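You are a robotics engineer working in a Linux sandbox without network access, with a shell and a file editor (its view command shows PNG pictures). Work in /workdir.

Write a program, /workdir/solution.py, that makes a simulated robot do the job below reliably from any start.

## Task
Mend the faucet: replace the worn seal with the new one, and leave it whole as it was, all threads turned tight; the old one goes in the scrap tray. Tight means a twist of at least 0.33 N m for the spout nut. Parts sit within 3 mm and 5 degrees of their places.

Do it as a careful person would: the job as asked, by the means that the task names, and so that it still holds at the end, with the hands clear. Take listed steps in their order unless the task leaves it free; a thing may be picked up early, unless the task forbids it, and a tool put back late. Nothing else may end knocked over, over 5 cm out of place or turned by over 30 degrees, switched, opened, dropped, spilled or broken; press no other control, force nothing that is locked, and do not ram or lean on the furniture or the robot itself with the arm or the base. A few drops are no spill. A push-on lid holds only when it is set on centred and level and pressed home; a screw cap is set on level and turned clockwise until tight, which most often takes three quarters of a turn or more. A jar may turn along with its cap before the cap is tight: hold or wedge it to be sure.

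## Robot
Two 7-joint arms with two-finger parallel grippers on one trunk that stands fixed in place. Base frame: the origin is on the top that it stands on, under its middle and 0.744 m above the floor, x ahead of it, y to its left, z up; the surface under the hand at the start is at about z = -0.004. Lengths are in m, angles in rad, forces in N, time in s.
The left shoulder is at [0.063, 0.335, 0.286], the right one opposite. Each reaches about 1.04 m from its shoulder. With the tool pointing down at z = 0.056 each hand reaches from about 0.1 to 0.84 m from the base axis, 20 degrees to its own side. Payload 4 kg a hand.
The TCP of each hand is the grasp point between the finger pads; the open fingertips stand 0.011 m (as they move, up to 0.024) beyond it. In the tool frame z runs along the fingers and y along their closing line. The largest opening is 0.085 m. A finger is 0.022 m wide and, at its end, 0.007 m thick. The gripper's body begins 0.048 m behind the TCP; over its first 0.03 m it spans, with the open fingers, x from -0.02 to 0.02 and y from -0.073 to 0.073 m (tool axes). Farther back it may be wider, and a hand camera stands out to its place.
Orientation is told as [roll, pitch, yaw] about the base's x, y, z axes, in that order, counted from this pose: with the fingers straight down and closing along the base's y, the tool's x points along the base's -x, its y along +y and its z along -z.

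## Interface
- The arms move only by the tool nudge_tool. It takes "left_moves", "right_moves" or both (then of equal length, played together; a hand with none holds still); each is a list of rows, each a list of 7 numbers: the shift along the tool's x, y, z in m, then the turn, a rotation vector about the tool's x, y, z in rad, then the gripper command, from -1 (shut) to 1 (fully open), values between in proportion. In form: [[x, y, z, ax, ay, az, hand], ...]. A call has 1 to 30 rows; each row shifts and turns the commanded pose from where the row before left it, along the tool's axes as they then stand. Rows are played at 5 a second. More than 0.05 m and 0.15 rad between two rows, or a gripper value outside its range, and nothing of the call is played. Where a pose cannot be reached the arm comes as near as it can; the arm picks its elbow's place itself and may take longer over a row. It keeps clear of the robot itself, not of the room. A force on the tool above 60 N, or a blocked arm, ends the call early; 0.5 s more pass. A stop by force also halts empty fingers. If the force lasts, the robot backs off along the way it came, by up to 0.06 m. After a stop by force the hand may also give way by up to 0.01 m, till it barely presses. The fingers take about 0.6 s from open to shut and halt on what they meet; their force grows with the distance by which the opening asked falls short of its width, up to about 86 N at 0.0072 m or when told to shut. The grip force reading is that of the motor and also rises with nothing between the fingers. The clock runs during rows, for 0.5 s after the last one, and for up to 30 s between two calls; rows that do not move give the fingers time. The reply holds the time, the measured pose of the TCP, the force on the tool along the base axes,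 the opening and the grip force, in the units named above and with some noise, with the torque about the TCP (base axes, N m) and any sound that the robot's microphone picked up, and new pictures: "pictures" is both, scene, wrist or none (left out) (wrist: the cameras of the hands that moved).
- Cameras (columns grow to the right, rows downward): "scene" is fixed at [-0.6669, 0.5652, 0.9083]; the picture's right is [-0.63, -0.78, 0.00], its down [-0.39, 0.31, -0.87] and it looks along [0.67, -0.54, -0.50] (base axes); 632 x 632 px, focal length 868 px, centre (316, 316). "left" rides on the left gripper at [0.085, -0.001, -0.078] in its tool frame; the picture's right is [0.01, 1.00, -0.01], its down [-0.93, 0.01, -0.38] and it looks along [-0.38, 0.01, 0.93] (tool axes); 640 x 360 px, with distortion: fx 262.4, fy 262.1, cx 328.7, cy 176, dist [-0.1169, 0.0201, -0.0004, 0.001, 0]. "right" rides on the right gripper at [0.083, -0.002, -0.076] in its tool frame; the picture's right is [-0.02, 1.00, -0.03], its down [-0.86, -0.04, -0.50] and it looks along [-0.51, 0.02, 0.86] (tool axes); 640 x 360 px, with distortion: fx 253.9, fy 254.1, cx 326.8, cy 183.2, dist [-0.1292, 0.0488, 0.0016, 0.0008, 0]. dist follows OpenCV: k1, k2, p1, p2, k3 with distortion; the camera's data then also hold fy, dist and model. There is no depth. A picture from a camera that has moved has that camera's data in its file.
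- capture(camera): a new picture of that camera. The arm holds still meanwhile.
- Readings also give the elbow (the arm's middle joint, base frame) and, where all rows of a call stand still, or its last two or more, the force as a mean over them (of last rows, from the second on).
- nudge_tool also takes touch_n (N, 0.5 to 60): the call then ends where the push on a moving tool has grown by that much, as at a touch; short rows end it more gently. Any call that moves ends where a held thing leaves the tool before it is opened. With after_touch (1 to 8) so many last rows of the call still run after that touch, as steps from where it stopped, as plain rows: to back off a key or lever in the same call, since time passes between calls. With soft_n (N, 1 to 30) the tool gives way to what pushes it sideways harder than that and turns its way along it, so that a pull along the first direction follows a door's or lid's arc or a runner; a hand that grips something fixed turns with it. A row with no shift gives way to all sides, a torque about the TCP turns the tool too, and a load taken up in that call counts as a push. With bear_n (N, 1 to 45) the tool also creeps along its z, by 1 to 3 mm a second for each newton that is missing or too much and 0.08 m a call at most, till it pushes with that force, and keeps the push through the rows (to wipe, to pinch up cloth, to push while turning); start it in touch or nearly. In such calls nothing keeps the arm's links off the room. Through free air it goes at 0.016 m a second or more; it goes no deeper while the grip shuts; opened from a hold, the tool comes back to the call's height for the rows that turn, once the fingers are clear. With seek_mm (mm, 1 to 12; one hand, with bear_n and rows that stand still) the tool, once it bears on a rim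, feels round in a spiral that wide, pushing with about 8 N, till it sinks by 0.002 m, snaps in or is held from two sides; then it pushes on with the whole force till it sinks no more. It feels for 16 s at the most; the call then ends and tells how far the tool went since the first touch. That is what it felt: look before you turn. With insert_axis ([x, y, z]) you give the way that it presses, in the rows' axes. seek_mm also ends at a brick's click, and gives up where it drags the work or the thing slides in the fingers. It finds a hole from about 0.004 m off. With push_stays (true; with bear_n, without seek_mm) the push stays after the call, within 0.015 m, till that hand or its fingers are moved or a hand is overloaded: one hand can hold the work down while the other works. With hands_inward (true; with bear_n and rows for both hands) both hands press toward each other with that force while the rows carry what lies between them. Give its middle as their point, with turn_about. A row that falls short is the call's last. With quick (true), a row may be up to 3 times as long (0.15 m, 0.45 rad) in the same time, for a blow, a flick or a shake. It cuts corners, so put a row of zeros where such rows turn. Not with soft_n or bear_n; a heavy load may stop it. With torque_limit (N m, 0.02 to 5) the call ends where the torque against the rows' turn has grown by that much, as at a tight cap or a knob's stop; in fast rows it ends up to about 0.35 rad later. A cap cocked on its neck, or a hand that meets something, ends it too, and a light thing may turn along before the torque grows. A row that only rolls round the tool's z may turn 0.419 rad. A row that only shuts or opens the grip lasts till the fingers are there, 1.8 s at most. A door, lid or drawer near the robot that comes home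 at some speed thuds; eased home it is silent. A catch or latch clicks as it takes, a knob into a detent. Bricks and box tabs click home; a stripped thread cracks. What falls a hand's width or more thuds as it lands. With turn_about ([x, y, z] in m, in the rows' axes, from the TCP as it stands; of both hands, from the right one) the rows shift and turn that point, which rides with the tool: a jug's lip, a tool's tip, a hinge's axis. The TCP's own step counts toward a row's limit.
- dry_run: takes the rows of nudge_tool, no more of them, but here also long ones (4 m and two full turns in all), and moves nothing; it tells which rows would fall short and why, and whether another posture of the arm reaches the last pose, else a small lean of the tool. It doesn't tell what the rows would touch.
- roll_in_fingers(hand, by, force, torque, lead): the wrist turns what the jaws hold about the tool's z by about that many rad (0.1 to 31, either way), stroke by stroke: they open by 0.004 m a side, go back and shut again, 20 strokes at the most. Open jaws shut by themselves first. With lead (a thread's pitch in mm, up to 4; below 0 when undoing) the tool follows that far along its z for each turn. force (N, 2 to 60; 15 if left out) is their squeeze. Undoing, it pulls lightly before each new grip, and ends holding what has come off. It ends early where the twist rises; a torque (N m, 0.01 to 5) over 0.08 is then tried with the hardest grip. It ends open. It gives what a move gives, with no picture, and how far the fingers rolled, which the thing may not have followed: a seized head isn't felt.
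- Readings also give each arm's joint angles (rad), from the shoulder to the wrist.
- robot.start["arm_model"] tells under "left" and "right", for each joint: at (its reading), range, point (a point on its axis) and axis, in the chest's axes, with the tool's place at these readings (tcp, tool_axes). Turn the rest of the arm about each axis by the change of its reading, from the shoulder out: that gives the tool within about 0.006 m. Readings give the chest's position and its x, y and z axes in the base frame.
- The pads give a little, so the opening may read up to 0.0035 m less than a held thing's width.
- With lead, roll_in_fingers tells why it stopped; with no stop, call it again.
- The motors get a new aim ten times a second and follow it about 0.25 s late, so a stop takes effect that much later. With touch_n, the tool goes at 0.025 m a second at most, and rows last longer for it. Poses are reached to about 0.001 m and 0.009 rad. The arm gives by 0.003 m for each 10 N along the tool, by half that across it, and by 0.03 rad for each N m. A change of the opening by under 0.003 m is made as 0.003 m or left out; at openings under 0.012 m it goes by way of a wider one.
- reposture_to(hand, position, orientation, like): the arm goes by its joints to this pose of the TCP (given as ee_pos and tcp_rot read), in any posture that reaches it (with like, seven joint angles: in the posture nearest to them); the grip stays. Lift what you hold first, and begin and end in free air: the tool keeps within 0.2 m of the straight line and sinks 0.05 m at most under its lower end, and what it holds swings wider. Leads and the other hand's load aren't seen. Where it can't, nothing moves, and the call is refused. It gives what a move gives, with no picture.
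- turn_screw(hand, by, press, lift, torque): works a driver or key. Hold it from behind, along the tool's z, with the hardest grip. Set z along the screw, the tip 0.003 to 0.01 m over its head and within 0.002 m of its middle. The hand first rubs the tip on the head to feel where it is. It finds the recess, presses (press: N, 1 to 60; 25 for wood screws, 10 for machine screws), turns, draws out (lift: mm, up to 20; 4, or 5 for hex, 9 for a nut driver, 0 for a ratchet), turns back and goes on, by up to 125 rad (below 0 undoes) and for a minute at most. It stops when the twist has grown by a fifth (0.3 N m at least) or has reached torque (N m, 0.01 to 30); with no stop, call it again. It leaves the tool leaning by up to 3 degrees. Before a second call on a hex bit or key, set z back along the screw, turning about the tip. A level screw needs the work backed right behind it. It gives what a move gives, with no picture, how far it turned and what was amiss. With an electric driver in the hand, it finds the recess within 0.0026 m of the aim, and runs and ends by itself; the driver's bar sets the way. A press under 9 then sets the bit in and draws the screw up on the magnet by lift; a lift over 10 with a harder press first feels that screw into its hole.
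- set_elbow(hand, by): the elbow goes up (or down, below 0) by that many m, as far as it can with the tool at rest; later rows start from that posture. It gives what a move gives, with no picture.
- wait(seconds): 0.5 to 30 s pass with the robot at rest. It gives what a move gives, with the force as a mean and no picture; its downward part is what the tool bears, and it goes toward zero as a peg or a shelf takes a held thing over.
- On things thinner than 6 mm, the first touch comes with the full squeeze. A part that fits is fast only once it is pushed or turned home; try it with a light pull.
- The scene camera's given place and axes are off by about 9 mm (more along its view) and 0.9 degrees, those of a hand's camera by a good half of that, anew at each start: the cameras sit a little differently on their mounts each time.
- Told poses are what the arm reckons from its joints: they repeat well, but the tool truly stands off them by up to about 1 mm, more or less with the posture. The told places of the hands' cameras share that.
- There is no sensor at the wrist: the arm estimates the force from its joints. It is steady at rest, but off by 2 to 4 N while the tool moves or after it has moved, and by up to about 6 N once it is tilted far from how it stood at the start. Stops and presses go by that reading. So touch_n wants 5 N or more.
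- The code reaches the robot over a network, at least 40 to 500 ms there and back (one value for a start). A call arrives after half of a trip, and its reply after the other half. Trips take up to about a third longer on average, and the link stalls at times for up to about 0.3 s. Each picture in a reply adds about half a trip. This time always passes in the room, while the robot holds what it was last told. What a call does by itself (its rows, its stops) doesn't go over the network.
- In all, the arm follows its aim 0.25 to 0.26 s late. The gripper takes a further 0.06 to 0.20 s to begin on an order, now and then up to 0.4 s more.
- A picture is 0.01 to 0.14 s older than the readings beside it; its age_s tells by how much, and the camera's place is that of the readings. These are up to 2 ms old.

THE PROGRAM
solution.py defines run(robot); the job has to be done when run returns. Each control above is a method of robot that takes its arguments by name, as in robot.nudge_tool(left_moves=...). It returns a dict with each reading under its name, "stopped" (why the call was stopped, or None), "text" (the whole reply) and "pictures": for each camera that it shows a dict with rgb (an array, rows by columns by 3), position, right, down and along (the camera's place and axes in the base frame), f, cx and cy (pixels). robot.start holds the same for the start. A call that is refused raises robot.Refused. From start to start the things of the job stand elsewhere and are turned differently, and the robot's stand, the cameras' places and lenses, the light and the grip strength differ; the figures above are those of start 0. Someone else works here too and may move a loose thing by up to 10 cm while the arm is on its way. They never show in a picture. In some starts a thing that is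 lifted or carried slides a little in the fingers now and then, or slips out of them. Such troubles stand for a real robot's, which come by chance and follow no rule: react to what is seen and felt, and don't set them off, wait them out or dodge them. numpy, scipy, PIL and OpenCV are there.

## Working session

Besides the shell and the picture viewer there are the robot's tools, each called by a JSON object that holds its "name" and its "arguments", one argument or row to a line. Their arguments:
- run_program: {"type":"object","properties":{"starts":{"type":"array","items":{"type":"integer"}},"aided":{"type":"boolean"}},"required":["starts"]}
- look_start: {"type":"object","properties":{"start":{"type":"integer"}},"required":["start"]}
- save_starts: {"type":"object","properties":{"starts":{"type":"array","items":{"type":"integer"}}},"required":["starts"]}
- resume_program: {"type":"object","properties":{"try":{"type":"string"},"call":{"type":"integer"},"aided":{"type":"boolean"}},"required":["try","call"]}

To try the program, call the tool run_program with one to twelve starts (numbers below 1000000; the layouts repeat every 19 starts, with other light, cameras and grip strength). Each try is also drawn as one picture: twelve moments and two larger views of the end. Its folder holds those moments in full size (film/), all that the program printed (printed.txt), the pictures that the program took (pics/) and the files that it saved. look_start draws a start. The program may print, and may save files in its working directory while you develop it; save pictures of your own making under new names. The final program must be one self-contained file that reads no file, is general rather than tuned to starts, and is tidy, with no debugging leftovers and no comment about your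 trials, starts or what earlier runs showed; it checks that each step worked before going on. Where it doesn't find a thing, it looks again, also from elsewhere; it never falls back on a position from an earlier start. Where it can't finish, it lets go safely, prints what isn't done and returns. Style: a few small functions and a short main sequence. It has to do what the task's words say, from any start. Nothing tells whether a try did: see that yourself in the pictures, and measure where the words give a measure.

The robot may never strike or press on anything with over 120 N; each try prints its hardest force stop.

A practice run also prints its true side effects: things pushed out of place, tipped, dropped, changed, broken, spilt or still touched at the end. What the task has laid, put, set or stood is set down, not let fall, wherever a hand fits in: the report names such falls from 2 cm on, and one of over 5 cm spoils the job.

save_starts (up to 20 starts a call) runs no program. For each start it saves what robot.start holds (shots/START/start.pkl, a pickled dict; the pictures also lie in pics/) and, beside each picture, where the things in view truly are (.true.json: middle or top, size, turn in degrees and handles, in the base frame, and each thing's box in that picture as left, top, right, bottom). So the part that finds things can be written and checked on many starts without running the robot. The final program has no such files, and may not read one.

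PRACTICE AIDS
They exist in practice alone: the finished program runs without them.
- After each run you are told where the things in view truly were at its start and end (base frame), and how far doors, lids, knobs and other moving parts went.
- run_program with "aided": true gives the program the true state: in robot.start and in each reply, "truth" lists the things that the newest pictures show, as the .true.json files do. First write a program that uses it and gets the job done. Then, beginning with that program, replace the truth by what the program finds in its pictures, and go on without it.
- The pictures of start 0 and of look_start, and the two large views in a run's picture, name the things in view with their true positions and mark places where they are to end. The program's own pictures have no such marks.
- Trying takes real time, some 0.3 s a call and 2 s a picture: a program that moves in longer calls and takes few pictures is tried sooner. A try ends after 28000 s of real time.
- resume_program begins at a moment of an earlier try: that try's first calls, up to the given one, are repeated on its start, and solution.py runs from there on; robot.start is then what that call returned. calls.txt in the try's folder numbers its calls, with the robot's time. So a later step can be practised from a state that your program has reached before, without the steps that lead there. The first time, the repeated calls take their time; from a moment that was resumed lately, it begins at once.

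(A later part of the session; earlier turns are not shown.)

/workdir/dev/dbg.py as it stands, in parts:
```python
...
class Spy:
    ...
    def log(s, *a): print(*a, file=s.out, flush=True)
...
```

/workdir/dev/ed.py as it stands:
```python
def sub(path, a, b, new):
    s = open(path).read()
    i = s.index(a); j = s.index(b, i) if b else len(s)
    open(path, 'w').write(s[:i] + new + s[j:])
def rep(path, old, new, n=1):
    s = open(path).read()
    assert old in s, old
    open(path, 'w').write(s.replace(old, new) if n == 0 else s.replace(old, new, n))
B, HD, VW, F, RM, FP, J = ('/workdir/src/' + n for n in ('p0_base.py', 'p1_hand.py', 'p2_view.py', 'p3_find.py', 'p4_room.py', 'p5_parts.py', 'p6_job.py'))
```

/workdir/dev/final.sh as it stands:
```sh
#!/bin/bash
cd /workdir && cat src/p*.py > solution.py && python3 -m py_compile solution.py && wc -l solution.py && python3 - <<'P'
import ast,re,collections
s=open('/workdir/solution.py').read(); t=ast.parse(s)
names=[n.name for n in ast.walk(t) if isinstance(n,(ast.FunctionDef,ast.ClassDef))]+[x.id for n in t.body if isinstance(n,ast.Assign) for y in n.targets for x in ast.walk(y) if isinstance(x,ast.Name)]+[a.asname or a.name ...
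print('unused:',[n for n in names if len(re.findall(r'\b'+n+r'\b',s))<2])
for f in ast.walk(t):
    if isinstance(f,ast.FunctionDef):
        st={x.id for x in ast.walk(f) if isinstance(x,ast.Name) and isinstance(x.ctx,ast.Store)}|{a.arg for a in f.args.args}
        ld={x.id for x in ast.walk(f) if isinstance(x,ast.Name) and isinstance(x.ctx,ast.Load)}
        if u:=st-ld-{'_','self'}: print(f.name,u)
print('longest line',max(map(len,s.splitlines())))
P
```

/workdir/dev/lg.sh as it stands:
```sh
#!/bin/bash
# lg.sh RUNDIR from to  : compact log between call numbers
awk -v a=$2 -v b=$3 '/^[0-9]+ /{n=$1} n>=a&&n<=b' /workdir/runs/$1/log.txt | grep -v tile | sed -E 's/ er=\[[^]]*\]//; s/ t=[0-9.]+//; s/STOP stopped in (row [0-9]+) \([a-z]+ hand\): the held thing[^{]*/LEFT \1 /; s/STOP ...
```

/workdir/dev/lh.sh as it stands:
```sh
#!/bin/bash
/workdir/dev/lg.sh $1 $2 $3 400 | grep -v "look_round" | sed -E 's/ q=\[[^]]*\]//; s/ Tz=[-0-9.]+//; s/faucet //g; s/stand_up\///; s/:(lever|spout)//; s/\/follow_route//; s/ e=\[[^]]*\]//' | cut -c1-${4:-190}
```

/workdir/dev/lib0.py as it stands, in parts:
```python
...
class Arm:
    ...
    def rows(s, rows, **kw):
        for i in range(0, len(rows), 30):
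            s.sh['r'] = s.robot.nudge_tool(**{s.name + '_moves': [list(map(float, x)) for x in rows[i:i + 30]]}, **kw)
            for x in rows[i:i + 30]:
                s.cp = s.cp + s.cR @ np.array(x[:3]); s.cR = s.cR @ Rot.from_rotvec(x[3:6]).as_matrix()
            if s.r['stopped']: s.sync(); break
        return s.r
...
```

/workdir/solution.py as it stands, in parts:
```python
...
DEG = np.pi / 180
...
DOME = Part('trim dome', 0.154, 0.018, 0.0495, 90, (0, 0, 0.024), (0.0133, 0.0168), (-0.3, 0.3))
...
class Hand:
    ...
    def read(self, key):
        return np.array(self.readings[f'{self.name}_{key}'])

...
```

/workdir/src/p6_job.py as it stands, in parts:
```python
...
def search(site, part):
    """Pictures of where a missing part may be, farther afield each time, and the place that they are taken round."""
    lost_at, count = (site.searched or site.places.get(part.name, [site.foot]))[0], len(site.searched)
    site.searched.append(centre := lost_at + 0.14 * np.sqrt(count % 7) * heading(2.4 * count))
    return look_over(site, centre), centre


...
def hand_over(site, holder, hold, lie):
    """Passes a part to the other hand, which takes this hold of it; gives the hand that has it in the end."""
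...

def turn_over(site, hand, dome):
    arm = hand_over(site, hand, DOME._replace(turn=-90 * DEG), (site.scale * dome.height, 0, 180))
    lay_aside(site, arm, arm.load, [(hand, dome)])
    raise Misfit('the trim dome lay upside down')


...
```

{"name": "run_program", "arguments": {
  "starts": [304,305,306,307,308,309],
  "aided": true
}}

```text
start 304: the program ran to its end; ended at 1750 s after 536 calls; force stops 0; side effects: faucet dome on the floor; picture: runs/059_start304/film.png
truly, at the start (base frame, m): new seal middle [0.112, -0.19, 0.001], turned 76.0 degrees; spout middle [0.378, 0.083, 0.109], turned 85.0 degrees; slip ring middle [0.371, 0.01, 0.13], turned -80.0 degrees; spout nut middle [0.371, 0.01, 0.142], turned -80.0 degrees; trim dome middle [0.371, 0.01, 0.159], turned -80.0 degrees; faucet lever middle [0.404, 0.015, 0.191], turned -80.0 degrees; worn seal middle [0.371, 0.01, 0.065], turned -80.0 degrees; scrap tray top [0.465, -0.177, -0.001], turned -86.0 degrees
truly, at the end (base frame, m): new seal middle [0.112, -0.19, 0.001], turned 76.0 degrees; spout middle [0.378, 0.083, 0.109], turned 85.0 degrees; slip ring middle [0.371, 0.01, 0.13], turned -80.0 degrees; spout nut middle [0.371, 0.01, 0.142], turned -80.0 degrees; faucet lever middle [0.307, -0.206, 0.006], turned 160.0 degrees; worn seal middle [0.371, 0.01, 0.065], turned -80.0 degrees; scrap tray top [0.465, -0.177, -0.001], turned -86.0 degrees; book winter cooking middle [0.632, -0.457, 0.096], turned -100.0 degrees; white diamond tile middle [0.365, 0.469, 0.002], turned -70.0 degrees
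[125] == trim dome flip
[133] astray trim dome: the trim dome was not found
[155] turn_over
[156] astray trim dome: stopped in row 18 (left hand): the held thing left the tool;
[198] ok
[212] astray trim dome: the trim dome is not in the fingers
[234] astray trim dome: stopped in row 15 (left hand): the held thing left the tool;
[252] astray trim dome: the trim dome was not found
[270] astray trim dome: the trim dome was not found
[285] blocked something is in the way
[286] astray trim dome: the trim dome was not found
[297] lay_flat trim dome 4 err [-850 -1433 738] 77
[304] astray trim dome: the trim dome is not in the fingers
[322] blocked something is in the way
[323] astray trim dome: the trim dome was not found
[344] astray trim dome: the trim dome was not found
[355] lay_flat trim dome 7 err [-855 -1420 738] 77
[362] astray trim dome: the trim dome is not in the fingers
[380] astray trim dome: the trim dome was not found
[398] astray trim dome: the trim dome was not found
[409] lay_flat trim dome 10 err [-955 -1586 738] 77
[416] astray trim dome: the trim dome is not in the fingers
[434] astray trim dome: the trim dome was not found
[453] astray trim dome: the trim dome was not found
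[476] astray trim dome: the trim dome was not found
[491] blocked something is in the way
[492] astray trim dome: the trim dome was not found
[503] lay_flat trim dome 15 err [-956 -1573 738] 77
[510] astray trim dome: the trim dome is not in the fingers
[529] astray trim dome: the trim dome was not found
The faucet is not mended: the trim dome could not be brought to its place. Parts that are off it: new seal, faucet lever, trim dome.
t=1750.4 lever 304/60d dome 2249 nut 0 ring 0 spout 0/0d seal 333

start 305: the program ran to its end; ended at 909 s after 274 calls; force stops 0; side effects: none; picture: runs/059_start305/film.png
truly, at the start (base frame, m): new seal middle [0.441, 0.056, 0.001], turned -137.0 degrees; spout middle [0.374, 0.148, 0.102], turned 33.0 degrees; slip ring middle [0.316, 0.11, 0.124], turned -132.0 degrees; spout nut middle [0.315, 0.11, 0.136], turned -57.0 degrees; trim dome middle [0.315, 0.11, 0.151], turned -132.0 degrees; faucet lever middle [0.339, 0.088, 0.181], turned -132.0 degrees; worn seal middle [0.315, 0.11, 0.062], turned -132.0 degrees; scrap tray top [0.241, -0.111, 0.0], turned -146.0 degrees; leaflet middle [0.49, -0.11, 0.135], turned -131.0 degrees; scrap tray middle [0.241, -0.111, 0.009], turned -146.0 degrees; yellow triangle tile middle [0.489, 0.408, 0.002], turned 103.0 degrees
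truly, at the end (base frame, m): new seal middle [0.441, 0.056, 0.001], turned -137.0 degrees; spout middle [0.374, 0.148, 0.102], turned 33.0 degrees; slip ring middle [0.316, 0.11, 0.124], turned -132.0 degrees; spout nut middle [0.315, 0.11, 0.136], turned -57.0 degrees; trim dome middle [0.315, 0.11, 0.151], turned 15.0 degrees; faucet lever middle [0.548, 0.265, 0.006], turned 2.0 degrees; worn seal middle [0.315, 0.11, 0.062], turned -132.0 degrees; scrap tray top [0.241, -0.111, 0.0], turned -146.0 degrees
[85] astray trim dome: stopped in row 22 (left hand): the held thing left the tool;
[143] astray trim dome: stopped in row 9 (right hand): the held thing left the tool;
[145] == trim dome setup failed
[154] astray trim dome: the trim dome was not found
[179] astray trim dome: stopped in row 8 (right hand): the held thing left the tool;
[200] turn_over
solution.py:1356: UserWarning: Gimbal lock detected. Setting third angle to zero since it is not possible to uniquely determine all angles.
  if holder.swing(*offer) and other.swing(p - 0.1 * R[:, 2], R):
[218] misfit the trim dome lay upside down
[251] ok
t=909.3 lever 325/-46d dome 0 nut 0 ring 0 spout 0/0d seal 150

start 306: the program ran to its end; ended at 871 s after 288 calls; force stops 0; side effects: none; picture: runs/059_start306/film.png
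truly, at the start (base frame, m): new seal middle [0.514, -0.367, 0.0], turned 151.0 degrees; spout middle [0.325, 0.054, 0.107], turned 70.0 degrees; slip ring middle [0.3, -0.014, 0.127], turned -95.0 degrees; spout nut middle [0.3, -0.014, 0.139], turned -95.0 degrees; trim dome middle [0.3, -0.014, 0.156], turned -95.0 degrees; faucet lever middle [0.333, -0.017, 0.187], turned -95.0 degrees; worn seal middle [0.3, -0.014, 0.064], turned -95.0 degrees; scrap tray top [0.129, -0.191, 0.0], turned -86.0 degrees; leaflet middle [0.52, -0.089, 0.13], turned -93.0 degrees
truly, at the end (base frame, m): new seal middle [0.514, -0.367, 0.0], turned 151.0 degrees; spout middle [0.325, 0.054, 0.107], turned 70.0 degrees; slip ring middle [0.3, -0.014, 0.127], turned -95.0 degrees; spout nut middle [0.3, -0.014, 0.139], turned -95.0 degrees; trim dome middle [0.3, -0.014, 0.156], turned -135.0 degrees; faucet lever middle [0.096, 0.132, 0.006], turned -138.0 degrees; worn seal middle [0.3, -0.014, 0.064], turned -95.0 degrees; scrap tray top [0.129, -0.191, 0.0], turned -86.0 degrees
[69] astray faucet lever: stopped in row 5 (right hand): the held thing left the tool;
[76] astray faucet lever: the faucet lever is not in the fingers
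fallen 0.45 -90 err [2 -1 0] 90
fallen 0.58 -90 err [1 0 0] 90
[172] astray trim dome: stopped in row 6 (right hand): the held thing left the tool;
[211] astray trim dome: the trim dome was not found
[213] == trim dome setup failed
[219] blocked something is in the way
[220] astray trim dome: the trim dome was not found
[265] ok
t=870.8 lever 333/-43d dome 0 nut 0 ring 0 spout 0/0d seal 418

start 307: the program ran to its end; ended at 466 s after 156 calls; force stops 0; side effects: none; picture: runs/059_start307/film.png
truly, at the start (base frame, m): new seal middle [0.174, -0.251, -0.002], turned 78.0 degrees; spout middle [0.379, 0.225, 0.103], turned 61.0 degrees; slip ring middle [0.344, 0.163, 0.123], turned -104.0 degrees; spout nut middle [0.344, 0.163, 0.134], turned -104.0 degrees; trim dome middle [0.344, 0.163, 0.151], turned -104.0 degrees; faucet lever middle [0.376, 0.155, 0.182], turned -104.0 degrees; worn seal middle [0.344, 0.163, 0.06], turned -104.0 degrees; scrap tray top [0.32, -0.035, -0.003], turned -11.0 degrees; leaflet middle [0.555, 0.008, 0.13], turned -96.0 degrees
truly, at the end (base frame, m): new seal middle [0.174, -0.251, -0.002], turned 78.0 degrees; spout middle [0.379, 0.225, 0.103], turned 61.0 degrees; slip ring middle [0.344, 0.163, 0.123], turned -104.0 degrees; spout nut middle [0.344, 0.163, 0.134], turned -104.0 degrees; trim dome middle [0.344, 0.163, 0.151], turned -55.0 degrees; faucet lever middle [0.136, -0.084, 0.003], turned -71.0 degrees; worn seal middle [0.344, 0.163, 0.06], turned -104.0 degrees; scrap tray top [0.32, -0.035, -0.003], turned -11.0 degrees
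[98] astray trim dome: the trim dome was not found
[100] == trim dome setup failed
[107] astray trim dome: the trim dome was not found
[133] ok
t=465.6 lever 383/33d dome 0 nut 0 ring 0 spout 0/0d seal 452

start 308: the program ran to its end; ended at 553 s after 191 calls; force stops 0; side effects: none; picture: runs/059_start308/film.png
truly, at the start (base frame, m): new seal middle [0.005, -0.085, -0.003], turned 62.0 degrees; spout middle [0.294, -0.101, 0.097], turned 66.0 degrees; slip ring middle [0.266, -0.163, 0.117], turned -99.0 degrees; spout nut middle [0.266, -0.163, 0.128], turned -99.0 degrees; trim dome middle [0.266, -0.163, 0.144], turned -99.0 degrees; faucet lever middle [0.297, -0.168, 0.174], turned -99.0 degrees; worn seal middle [0.266, -0.163, 0.057], turned -99.0 degrees; scrap tray top [0.264, -0.306, -0.004], turned 88.0 degrees
truly, at the end (base frame, m): new seal middle [0.005, -0.085, -0.003], turned 62.0 degrees; spout middle [0.294, -0.101, 0.097], turned 66.0 degrees; slip ring middle [0.266, -0.163, 0.117], turned -99.0 degrees; spout nut middle [0.266, -0.163, 0.128], turned -99.0 degrees; trim dome middle [0.266, -0.163, 0.144], turned -93.0 degrees; faucet lever middle [0.424, 0.066, 0.002], turned 10.0 degrees; worn seal middle [0.266, -0.163, 0.057], turned -99.0 degrees; scrap tray top [0.264, -0.306, -0.004], turned 88.0 degrees
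[105] astray trim dome: the trim dome is out of reach
[107] == trim dome setup failed
[112] blocked something is in the way
[113] astray trim dome: the trim dome was not found
[124] lay_flat trim dome 1 err [-4 1 -0] 90
[169] ok
t=552.8 lever 317/-71d dome 0 nut 0 ring 0 spout 0/0d seal 279

start 309: the program ran to its end; ended at 1717 s after 521 calls; force stops 0; side effects: none; picture: runs/059_start309/film.png
truly, at the start (base frame, m): spout middle [0.324, 0.176, 0.098], turned 85.0 degrees; slip ring middle [0.319, 0.107, 0.12], turned -79.0 degrees; spout nut middle [0.319, 0.106, 0.132], turned 52.0 degrees; trim dome middle [0.319, 0.106, 0.147], turned -80.0 degrees; faucet lever middle [0.35, 0.112, 0.177], turned -80.0 degrees; worn seal middle [0.319, 0.106, 0.058], turned -80.0 degrees; scrap tray top [0.356, -0.032, -0.005], turned 12.0 degrees; leaflet middle [0.573, 0.051, 0.124], turned -79.0 degrees; box of waffle mix middle [0.469, 0.441, 0.087], turned -123.0 degrees; scrap tray middle [0.356, -0.032, 0.004], turned 12.0 degrees
truly, at the end (base frame, m): new seal middle [0.063, -0.13, -0.004], turned -92.0 degrees; spout middle [0.324, 0.176, 0.098], turned 85.0 degrees; slip ring middle [0.319, 0.107, 0.12], turned -79.0 degrees; spout nut middle [0.319, 0.106, 0.132], turned 53.0 degrees; trim dome middle [0.319, 0.106, 0.147], turned -100.0 degrees; faucet lever middle [0.296, -0.172, 0.002], turned -110.0 degrees; worn seal middle [0.319, 0.106, 0.058], turned -80.0 degrees; scrap tray top [0.356, -0.032, -0.005], turned 12.0 degrees; box of waffle mix middle [0.469, 0.441, 0.087], turned -123.0 degrees
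[72] astray faucet lever: stopped in row 6 (left hand): the held thing left the tool; 
fallen 0.55 180 err [-4 0 1] 169
fallen 0.51 180 err [-3 -2 1] 169
[172] astray trim dome: the trim dome is out of reach
[174] == trim dome setup failed
[180] blocked something is in the way
[181] astray trim dome: the trim dome was not found
[200] astray trim dome: the trim dome was not found
[215] blocked something is in the way
[216] astray trim dome: the trim dome was not found
[240] astray trim dome: the trim dome was not found
[253] lay_flat trim dome 4 err [-8 2 -1] 90
[260] astray trim dome: the trim dome is not in the fingers
[273] lay_flat trim dome 5 err [-4 -0 0] 90
[285] astray trim dome: stopped in row 2 (right hand): the held thing left the tool;
[306] turn_over
[324] misfit the trim dome lay upside down
[334] turn_over
[353] misfit the trim dome lay upside down
[455] astray trim dome: stopped in row 6 (right hand): the held thing left the tool;
[499] ok
t=1716.8 lever 338/-30d dome 0 nut 0 ring 0 spout 0/0d seal 354
```

```bash
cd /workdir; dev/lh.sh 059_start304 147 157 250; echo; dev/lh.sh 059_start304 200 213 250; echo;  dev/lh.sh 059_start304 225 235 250
```

```text
147 trial/lay_out/pick_up/hover/descend/travel:dome l p=[496.3 285.6 334.0] a=[100 -2 0] F=[2 2 -0] g=84.8/85 ff=0
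148 trial/lay_out/pick_up/hover/descend/travel:dome l p=[482.4 368 79.1] a=[100 -18 -0] F=[4 1 -0] g=84.8/85 ff=0.1
149 trial/lay_out/pick_up/look:dome pic 31
 sighted UPTURNED trim dome [483 372 -5.3] 0 err [0 0.0]
150 trial/lay_out/pick_up/travel:dome l p=[483.5 369.2 59.2] a=[100 -18 0] F=[2 2 -1] g=84.8/85 ff=0.1
151 trial/lay_out/pick_up/straddle/jaws:dome l p=[483.5 369.1 59.1] a=[100 -18 0] F=[1 2 -1] g=69.9/69.9 ff=0
152 trial/lay_out/pick_up/straddle/line:dome l p=[483 368.8 48.9] a=[100 -18 0] F=[4 2 -1] g=69.9/69.9 ff=0
153 trial/lay_out/pick_up/straddle/sink:dome l p=[483.3 369.5 19.0] a=[100 -18 0] F=[2 2 0] g=69.9/69.9 ff=0
154 trial/lay_out/pick_up/grip/jaws:dome l p=[483.4 369.5 19.4] a=[100 -18 0] F=[2 2 0] g=49.1/28 ff=40.3
155 trial/lay_out/pick_up/line:dome l p=[483.2 368.9 58.9] a=[100 -18 0] F=[3 2 -2] g=49.1/28 ff=39.9 * trim dome [483 371 44] yaw -85 tilt 180 in l [2.6 -0.2 14.8]
156 trial/lay_out/pick_up/turn_over/turn_over/hand_over/park/travel:dome l p=[460.9 338.7 396.3] a=[157 0 0] F=[2 0 0] g=28.9/28 ff=0.1 LEFT row 18 {'heard': 'thud'} * trim dome [587 355 7] yaw -119 tilt 2
 ASTRAY trim dome stopped in row 18 (left hand): the held thing left the tool; the commanded pose is now the measured one
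157 trial/lay_out/recover/recover/let_go/jaws:dome l p=[460.6 338.8 396.5] a=[157 0 0] F=[2 2 0] g=67.6/67.9 ff=0.1 * trim dome [587 355 4] yaw -118 tilt 0



200 pick_up/hover/descend/travel:dome l p=[490.7 250.5 333.9] a=[-90 -0 0] F=[2 1 -0] g=85.2/85 ff=0.2
201 pick_up/hover/descend/travel:dome l p=[489.5 250.7 79.0] a=[-90 -0 -0] F=[1 1 -1] g=85.2/85 ff=0
202 pick_up/look:dome pic 38
 sighted True trim dome [489.5 249.5 -5.3] 0 err [-0.5 -0.5]
203 pick_up/travel:dome l p=[489.4 248.8 58.6] a=[-90 -0 -0] F=[2 -1 -1] g=85.2/85 ff=0.2 * trim dome [426 232 4] yaw 93 tilt 0
204 pick_up/straddle/jaws:dome l p=[489.4 248.9 58.7] a=[-90 -0 0] F=[2 -1 -1] g=70.5/69.9 ff=0.1
205 pick_up/straddle/line:dome l p=[489.5 249.8 48.4] a=[-90 -0 -0] F=[1 -1 1] g=70.5/69.9 ff=0.1
206 pick_up/straddle/sink:dome l p=[490.1 249.6 22.8] a=[-90 -0 -0] F=[2 -1 9] g=71.2/69.9 ff=3 * trim dome [426 232 5] yaw 93 tilt 2 in l [-17.4 -64 18.2]
207 pick_up/straddle/sink:dome l p=[490.2 249.6 22.7] a=[-90 -0 -0] F=[2 -1 9] g=71.2/69.9 ff=3.6 * trim dome [426 232 5] yaw 93 tilt 3 in l [-17.4 -64.1 18.2]
208 pick_up/straddle/sink:dome l p=[490.2 249.6 22.7] a=[-90 -0 -0] F=[2 -1 9] g=71.2/69.9 ff=3.1
209 pick_up/straddle/sink:dome l p=[490.2 249.6 22.7] a=[-90 -0 -0] F=[2 -1 9] g=71.2/69.9 ff=3.1
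210 pick_up/straddle/sink:dome l p=[490.2 249.6 22.7] a=[-90 -0 -0] F=[2 -1 9] g=71.2/69.9 ff=2.5
211 pick_up/straddle/sink:dome l p=[489.6 249.5 23.1] a=[-90 -0 -0] F=[2 0 2] g=70.5/69.9 ff=0.8 * trim dome [426 232 5] yaw 93 tilt 1 in l [-17.3 -63.6 18.3]
212 pick_up/grip/jaws:dome l p=[489 249.7 22.5] a=[-90 -0 -0] F=[2 -1 1] g=28.9/28 ff=0 * trim dome [425 232 4] yaw 93 tilt 0 in l [-17.5 -64 18.7]
 ASTRAY trim dome the trim dome is not in the fingers
213 recover/recover/let_go/jaws:dome l p=[489 249.7 22.5] a=[-90 -0 -0] F=[2 -1 1] g=67.6/67.9 ff=0.1



225 lay_out/pick_up/hover/descend/travel:dome l p=[504.3 261.1 333.8] a=[-160 -2 0] F=[2 -0 -0] g=85.2/85 ff=0.1
226 lay_out/pick_up/hover/descend/travel:dome l p=[425.2 232.8 78.7] a=[-160 -18 -0] F=[2 -1 -1] g=85.2/85 ff=0
227 lay_out/pick_up/look:dome pic 43
 sighted True trim dome [423.5 231.5 -5.3] 0 err [-1.5 -0.5]
228 lay_out/pick_up/travel:dome l p=[426.2 232.7 59.2] a=[-160 -18 -0] F=[2 2 0] g=85.2/85 ff=0.1
229 lay_out/pick_up/straddle/jaws:dome l p=[426.2 232.6 59.3] a=[-160 -18 -0] F=[1 2 0] g=70.5/69.9 ff=0
230 lay_out/pick_up/straddle/line:dome l p=[426.4 232.4 49.2] a=[-160 -18 -0] F=[3 -1 1] g=70.5/69.9 ff=0.1
231 lay_out/pick_up/straddle/sink:dome l p=[426.7 232.7 19.3] a=[-160 -18 -0] F=[2 -1 -0] g=70.5/69.9 ff=0
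232 lay_out/pick_up/grip/jaws:dome l p=[426.2 232.7 19.5] a=[-160 -18 -0] F=[1 1 -1] g=48.4/28 ff=40 * trim dome [424 232 5] yaw 93 tilt 0 in l [2.3 -0.1 14.5]
233 lay_out/pick_up/line:dome l p=[426 232.9 59.5] a=[-160 -18 -0] F=[2 -1 -1] g=48.4/28 ff=39.8 * trim dome [424 232 44] yaw 93 tilt 0 in l [2.7 0.2 15.4]
 roomiest [490 253 19] [-90 -18 0] margin 0.065 ease 0.42
234 lay_out/lay_aside/descend/travel:dome l p=[506.2 308 369.4] a=[-125 -0 0] F=[1 1 -0] g=28.3/28 ff=0.1 LEFT row 15 {'heard': 'thud'} * trim dome [811 577 -16] yaw 64 tilt 77
 ASTRAY trim dome stopped in row 15 (left hand): the held thing left the tool; the commanded pose is now the measured one
235 lay_out/recover/recover/let_go/jaws:dome l p=[506.3 308 369.4] a=[-125 -0 0] F=[2 2 -0] g=68.4/67.9 ff=0.1 {'heard': 'thud, thud'} * trim dome [1195 1510 -720] yaw 88 tilt 90
```

```bash
cd /workdir && dev/lh.sh 059_start309 298 354 250 | cut -c1-4,25- | sed 's/.*turn_over\///' | cut -c1-200
```

```text
298 t/lay_out/lay_out/retrieve/lay_flat/lay_flat/lay_out/pick_up/hover/descend/travel:dome r p=[210.4 57.5 332.6] a=[10 -0 0] F=[2 1 4] g=85.3/85 ff=0
299 t/lay_out/lay_out/retrieve/lay_flat/lay_flat/lay_out/pick_up/hover/descend/travel:dome r p=[210.2 57.1 74.9] a=[10 0 0] F=[-2 -2 2] g=85.3/85 ff=0
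300 t/lay_out/lay_out/retrieve/lay_flat/lay_flat/lay_out/pick_up/look:dome pic 66
 sigome [210.5 58 -9.2] 0 err [0.5 -0.0]
301 t/lay_out/lay_out/retrieve/lay_flat/lay_flat/lay_out/pick_up/travel:dome r p=[210 57.9 54.5] a=[10 0 0] F=[-1 -0 4] g=85.3/85 ff=0
302 t/lay_out/lay_out/retrieve/lay_flat/lay_flat/lay_out/pick_up/straddle/jaws:dome r p=[210 57.9 54.6] a=[10 0 0] F=[-1 -0 4] g=67.2/67.3 ff=0
303 t/lay_out/lay_out/retrieve/lay_flat/lay_flat/lay_out/pick_up/straddle/line:dome r p=[210.4 58 45.0] a=[10 0 0] F=[-1 0 4] g=67.2/67.3 ff=0.2
304 t/lay_out/lay_out/retrieve/lay_flat/lay_flat/lay_out/pick_up/straddle/sink:dome r p=[211 58 14.8] a=[10 0 0] F=[-0 1 2] g=67.2/67.3 ff=0.1
305 t/lay_out/lay_out/retrieve/lay_flat/lay_flat/lay_out/pick_up/grip/jaws:dome r p=[211 58 14.9] a=[10 0 0] F=[-0 1 2] g=46.1/34.1 ff=79.5
306 t/lay_out/lay_out/retrieve/lay_flat/lay_flat/lay_out/pick_up/line:dome r p=[210.6 57.7 55.8] a=[10 0 0] F=[-2 -1 2] g=46.1/34.1 ff=80 * trim dome [210 58 41] yaw 21 tilt 180 in r [0.5 0.4 14.8]
hand_over/park/travel:dome r p=[400.7 -236.5 419.7] a=[-163 -0 0] F=[-1 1 -1] g=46.1/34.1 ff=79.5 * trim dome [401 -236 405] yaw -152 tilt 180 in
hand_over/park/travel:dome r p=[359.8 -480.2 450.7] a=[90 10 0] F=[-1 0 -0] g=45.2/34.1 ff=76.6 * trim dome [360 -483 440] yaw 105 tilt 170 in r 
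hand_over/jaws:dome l p=[359.2 480 450.7] a=[-90 10 0] F=[2 1 1] g=82.0/81.5 ff=0 * trim dome [360 -482 440] yaw 105 tilt 170 in r [0.1 -0.2 10.9
hand_over/swing:dome r p=[480.2 -23.6 379.8] a=[-180 -25 -90] F=[-3 -4 1] g=45.2/34.1 ff=76 * trim dome [481 -16 380] yaw -180 tilt 90 in r [0.6 
hand_over/swing:dome l p=[480 106.9 379.8] a=[180 65 90] F=[1 3 0] g=82.0/81.5 ff=0
hand_over/line:dome l p=[480.1 6.5 380.1] a=[180 65 90] F=[-1 3 2] g=82.0/81.5 ff=0.1
hand_over/grip/jaws:dome l p=[480.2 7.7 380.4] a=[180 65 90] F=[-1 6 1] g=36.4/35.3 ff=25.6 LEFT row 2 * trim dome [481 -18 380] yaw -180 tilt 90
hand_over/grip/jaws:dome l p=[480.2 7.7 380.2] a=[180 65 90] F=[-1 4 1] g=36.4/35.3 ff=25.7 * trim dome [481 -18 380] yaw 180 tilt 90 in r [0.8 -
hand_over/jaws:dome l p=[480.2 7.7 380.1] a=[180 65 90] F=[-1 4 2] g=56.8/56.4 ff=0.1 * trim dome [481 -18 380] yaw -180 tilt 90 in r [0.7 -0.3 7
hand_over/line:dome l p=[480 108.5 381.0] a=[180 65 90] F=[-0 2 -0] g=56.8/56.4 ff=0
hand_over/swing_aside/swing:dome l p=[360.4 479.7 449.6] a=[-90 10 -0] F=[-0 -1 0] g=56.8/56.4 ff=0
hand_over/swing_aside/swing:dome r p=[359.3 -480.4 449.9] a=[90 10 0] F=[1 2 -0] g=45.2/34.1 ff=76.3 * trim dome [359 -482 443] yaw 105 tilt 170 
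 roo0 0 0] margin 0.036 ease 0.23
lay_aside/descend/travel:dome r p=[266 67.4 384.4] a=[-49 -0 0] F=[-0 -2 1] g=45.2/34.1 ff=76.5 * trim dome [265 68 377] yaw -34 tilt 180 in r [1
lay_aside/descend/travel:dome r p=[139.6 139.6 333.9] a=[0 -0 0] F=[-2 1 2] g=45.2/34.1 ff=76.3 * trim dome [139 140 327] yaw 15 tilt 180 in r [0
lay_aside/descend/travel:dome r p=[139.7 139.2 48.9] a=[0 -0 -0] F=[-3 -1 3] g=45.2/34.1 ff=76.3 * trim dome [139 139 42] yaw 15 tilt 180 in r [0
lay_aside/sink:dome r p=[140.3 140.1 13.4] a=[0 -0 -0] F=[-2 0 4] g=45.2/34.1 ff=76 TOUCH * trim dome [139 140 6] yaw 15 tilt 180 in r [1.3 -0.1 
lay_aside/let_go/jaws:dome r p=[140.3 140.2 13.3] a=[0 -0 -0] F=[-2 0 4] g=60.1/59.3 ff=0 * trim dome [139 142 0] yaw 15 tilt 180 in r [1.4 1.8 1
lay_aside/let_go/line:dome r p=[139.8 140.1 74.0] a=[0 -0 0] F=[0 -2 1] g=60.1/59.3 ff=0
 MISy upside down
325 t/lay_out/lay_out/retrieve/lay_flat/lay_flat/lay_out/pick_up/jaws:dome r p=[139.7 140.1 73.7] a=[0 -0 0] F=[0 -2 1] g=84.8/85 ff=0.1
 roo0 0 0] margin 0.036 ease 0.23
326 t/lay_out/lay_out/retrieve/lay_flat/lay_flat/lay_out/pick_up/hover/descend/travel:dome r p=[139.6 139.7 332.8] a=[0 -0 -0] F=[-1 -1 2] g=84.8/85 ff=0
327 t/lay_out/lay_out/retrieve/lay_flat/lay_flat/lay_out/pick_up/hover/descend/travel:dome r p=[140.2 139.5 74.3] a=[0 0 -0] F=[-0 -1 4] g=84.8/85 ff=0.1
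328 t/lay_out/lay_out/retrieve/lay_flat/lay_flat/lay_out/pick_up/look:dome pic 67
 sigome [139 141.5 -9.2] 0 err [0 -0.5]
329 t/lay_out/lay_out/retrieve/lay_flat/lay_flat/lay_out/pick_up/travel:dome r p=[138.5 141.1 54.3] a=[0 0 -0] F=[-0 -1 2] g=84.8/85 ff=0.1
330 t/lay_out/lay_out/retrieve/lay_flat/lay_flat/lay_out/pick_up/straddle/jaws:dome r p=[138.5 141.3 54.3] a=[0 0 -0] F=[-0 -1 2] g=68.0/67.3 ff=0
331 t/lay_out/lay_out/retrieve/lay_flat/lay_flat/lay_out/pick_up/straddle/line:dome r p=[139.3 141.1 44.7] a=[0 0 -0] F=[-1 -1 2] g=68.0/67.3 ff=0
332 t/lay_out/lay_out/retrieve/lay_flat/lay_flat/lay_out/pick_up/straddle/sink:dome r p=[139.1 141.6 14.8] a=[0 0 -0] F=[-0 0 2] g=68.0/67.3 ff=0
333 t/lay_out/lay_out/retrieve/lay_flat/lay_flat/lay_out/pick_up/grip/jaws:dome r p=[139.2 141.6 14.9] a=[0 0 -0] F=[-0 0 2] g=45.2/34.1 ff=79.8
334 t/lay_out/lay_out/retrieve/lay_flat/lay_flat/lay_out/pick_up/line:dome r p=[139.1 141.7 54.8] a=[0 0 -0] F=[-1 -0 0] g=45.2/34.1 ff=79.7 * trim dome [139 142 40] yaw 15 tilt 180 in r [0 0.3 14.8]
hand_over/park/travel:dome r p=[416 -214.5 421.4] a=[-172 0 0] F=[-1 2 1] g=45.2/34.1 ff=79.6 * trim dome [416 -214 407] yaw -157 tilt 180 in r [
hand_over/park/travel:dome r p=[359.6 -479.9 450.3] a=[90 10 -0] F=[-2 1 2] g=45.2/34.1 ff=79.6 * trim dome [359 -482 436] yaw 105 tilt 170 in r 
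hand_over/jaws:dome l p=[360.4 479.6 449.5] a=[-90 10 -0] F=[-0 -1 0] g=81.6/81.5 ff=0.1
hand_over/swing:dome r p=[479.8 -23.9 379.8] a=[180 -25 -90] F=[-2 -5 0] g=45.2/34.1 ff=79.7 * trim dome [479 -8 380] yaw -180 tilt 90 in r [-0.8
hand_over/swing:dome l p=[479.9 106.6 379.7] a=[-180 65 90] F=[-1 3 0] g=81.6/81.5 ff=0.1 * trim dome [479 -9 381] yaw -180 tilt 90 in r [-1.1 -0
hand_over/line:dome l p=[479.1 6.7 380.1] a=[-180 65 90] F=[-0 4 -0] g=81.6/81.5 ff=0
hand_over/grip/jaws:dome l p=[478.9 7 380.2] a=[-180 65 90] F=[-1 4 0] g=45.6/35.3 ff=67.9 * trim dome [480 -9 380] yaw -180 tilt 90 in r [-0.2 -
hand_over/jaws:dome r p=[480.1 -24.3 379.9] a=[180 -25 -90] F=[-2 -5 0] g=64.8/65.2 ff=0.1
hand_over/line:dome r p=[479.6 -124 380.2] a=[180 -25 -90] F=[-3 -1 2] g=64.8/65.2 ff=0
hand_over/swing_aside/swing:dome r p=[360 -480.3 450.3] a=[90 10 -0] F=[-1 0 0] g=64.8/65.2 ff=0.1
hand_over/swing_aside/swing:dome EXC Refused('it found no way there; nothing moved')
hand_over/swing_aside:dome l p=[373.4 420.4 443.5] a=[-99 0 -0] F=[0 0 0] g=45.6/35.3 ff=67.9 * trim dome [373 422 429] yaw -24 tilt 0 in l [1.5 
hand_over/swing_aside:dome l p=[361.8 481 450.1] a=[-90 10 -0] F=[-1 -1 0] g=45.6/35.3 ff=67.6 * trim dome [362 485 436] yaw -15 tilt 10 in l [1.
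 roo[60 0 0] margin 0.042 ease 0.79
lay_aside/descend/travel:dome l p=[409.2 -145.4 370.8] a=[60 -0 -0] F=[1 0 1] g=45.6/35.3 ff=67.2 * trim dome [409 -146 356] yaw 135 tilt 0 in l 
lay_aside/descend/travel:dome l p=[409.8 -146.4 334.2] a=[60 -0 -0] F=[0 0 -0] g=45.6/35.3 ff=68.2 * trim dome [410 -147 319] yaw 135 tilt 0 in l
lay_aside/descend/travel:dome l p=[420.1 -159.2 49.8] a=[60 -0 -0] F=[1 -1 1] g=45.6/35.3 ff=68 * trim dome [420 -159 35] yaw 135 tilt 0 in l [-0
lay_aside/sink:dome l p=[420.3 -160.2 15.1] a=[60 -0 -0] F=[0 2 3] g=45.6/35.3 ff=68.2 TOUCH * trim dome [420 -160 0] yaw 135 tilt 0 in l [0 0.4 
lay_aside/let_go/jaws:dome l p=[420.3 -160.2 15.1] a=[60 -0 -0] F=[0 1 2] g=59.2/59.3 ff=0.2
lay_aside/let_go/line:dome l p=[419.8 -159.6 75.0] a=[60 -0 -0] F=[1 -0 -1] g=59.2/59.3 ff=0.1
 MISy upside down
354 t/lay_out/lay_out/retrieve/lay_flat/lay_flat/lay_out/make_way/park/travel:dome l p=[427.3 355.5 435.1] a=[-130 0 0] F=[0 -0 0] g=59.2/59.3 ff=0
```

```bash
cd /workdir && python3 - <<'E'
import glob,re,collections
# per part: number of long carries and of losses, in the logged runs
C=collections.Counter(); L=collections.Counter(); rows=[]
for f in sorted(glob.glob('runs/0[3-5]*/log.txt')):
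    run=f.split('/')[1]
    if int(run[:3])<39: continue
    for line in open(f):
        m=re.match(r'(\d+) t=\S+ (\S+):(\w+) [lr] p=\[(.*?)\] a=\[(.*?)\].* g=(\S+)/(\S+) ff=(\S+)',line)
        if not m: continue
        tag,part=m[2],m[3]
        if tag.endswith('grip/jaws') and float(m[8])>1.5 and ('pick_up' in tag.split('/')[-3:] or 'lift_off' in tag or 'seize' in tag.split('/')[-3:]): C[part]+=1
        if 'left the tool' in line and 'jaws' not in tag:
            L[part]+=1
            if part=='dome': rows.append((run,m[1],'/'.join(tag.split('/')[-4:]),m[4],m[5],m[6],m[8],re.search(r'row (\d+)',line)[1]))
for p in C: print(p,C[p],L[p],round(L[p]/C[p],3))
for r in rows: print(*r)
E
```

```text
lever 266 22 0.083
dome 315 17 0.054
nut 257 13 0.051
ring 251 4 0.016
spout 137 5 0.036
worn 142 8 0.056
seal 161 9 0.056
039_start179 79 pull_off/lift_off/line 340.9 53.4 191.9 0 -0 0 27.1 0.8 6
043_start227 83 lay_aside/descend/travel/follow_route 98.7 -113.8 369.9 129 -0 -0 24.8 0.1 22
054_start282 87 lay_aside/descend/travel/follow_route 209.8 9.4 171.6 140 -0 0 30.3 0.0 5
054_start288 87 lay_aside/descend/travel/follow_route 180.3 -20.4 138.6 140 -0 0 35.2 0.1 5
055_start282 459 press_on/sink 519.3 -58.7 193.8 90 -0 0 23.3 0.1 1
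055_start288 87 lay_aside/descend/travel/follow_route 190.2 -0.0 273.2 -160 0 0 35.2 0.1 2
058_start300 200 lay_aside/descend/travel/follow_route 152.0 132.3 161.6 -160 -22 0 29.9 0.1 5
058_start300 223 lay_aside/descend/travel/follow_route 341.7 157.6 222.7 -100 -9 -0 29.3 0.1 4
058_start301 734 press_on/sink 520.2 -58.6 194.5 80 0 0 24.4 0.1 1
059_start304 156 hand_over/park/travel/follow_route 460.9 338.7 396.3 157 0 0 28.9 0.1 18
059_start304 234 lay_aside/descend/travel/follow_route 506.2 308.0 369.4 -125 -0 0 28.3 0.1 15
059_start305 85 lay_aside/descend/travel/follow_route 213.2 18.2 369.5 133 0 -0 31.9 0.1 22
059_start305 143 lay_aside/descend/travel/follow_route 374.0 446.4 80.8 50 -32 -0 31.9 0.2 9
059_start305 179 lay_aside/descend/travel/follow_route 179.4 3.6 57.1 -80 -18 0 31.9 0.1 8
059_start306 172 lay_aside/descend/travel/follow_route 418.3 201.2 147.6 -170 -0 0 32.8 0.1 6
059_start309 285 lay_aside/descend/travel/follow_route 189.7 84.5 252.9 -40 12 0 33.6 0.0 2
059_start309 455 lay_aside/descend/travel/follow_route 421.0 -210.6 136.6 90 -25 0 34.0 0.0 6
```

```bash
cd /workdir && python3 - <<'E'
exec(open('dev/ed.py').read())
s=open(J).read()
if 'turn=-90 * DEG' in s:
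    rep(J, '''def turn_over(site, hand, dome):
    arm = hand_over(site, hand, DOME._replace(turn=-90 * DEG)''', '''def turn_over(site, hand, dome):
    """Rights the dome by passing it to the other hand, which lays it down for this one."""
    arm = hand_over(site, hand, DOME._replace(turn=-85 * DEG)''')
E
grep -n -A5 "^def turn_over" src/p6_job.py; dev/final.sh && cp solution.py old/solution_060.py && rm -rf old/src_ctx12a && cp -r src old/src_ctx12a
```

```text
817:def turn_over(site, hand, dome):
818-    """Rights the dome by passing it to the other hand, which lays it down for this one."""
819-    arm = hand_over(site, hand, DOME._replace(turn=-85 * DEG), (site.scale * dome.height, 0, 180))
820-    lay_aside(site, arm, arm.load, [(hand, dome)])
821-    raise Misfit('the trim dome lay upside down')
822-
1514 solution.py
unused: []
longest line 149
```

```bash
cd /workdir && cmp solution.py old/solution_060.py && echo same && ls runs | tail -3
```

```text
same
059_start307
059_start308
059_start309
```

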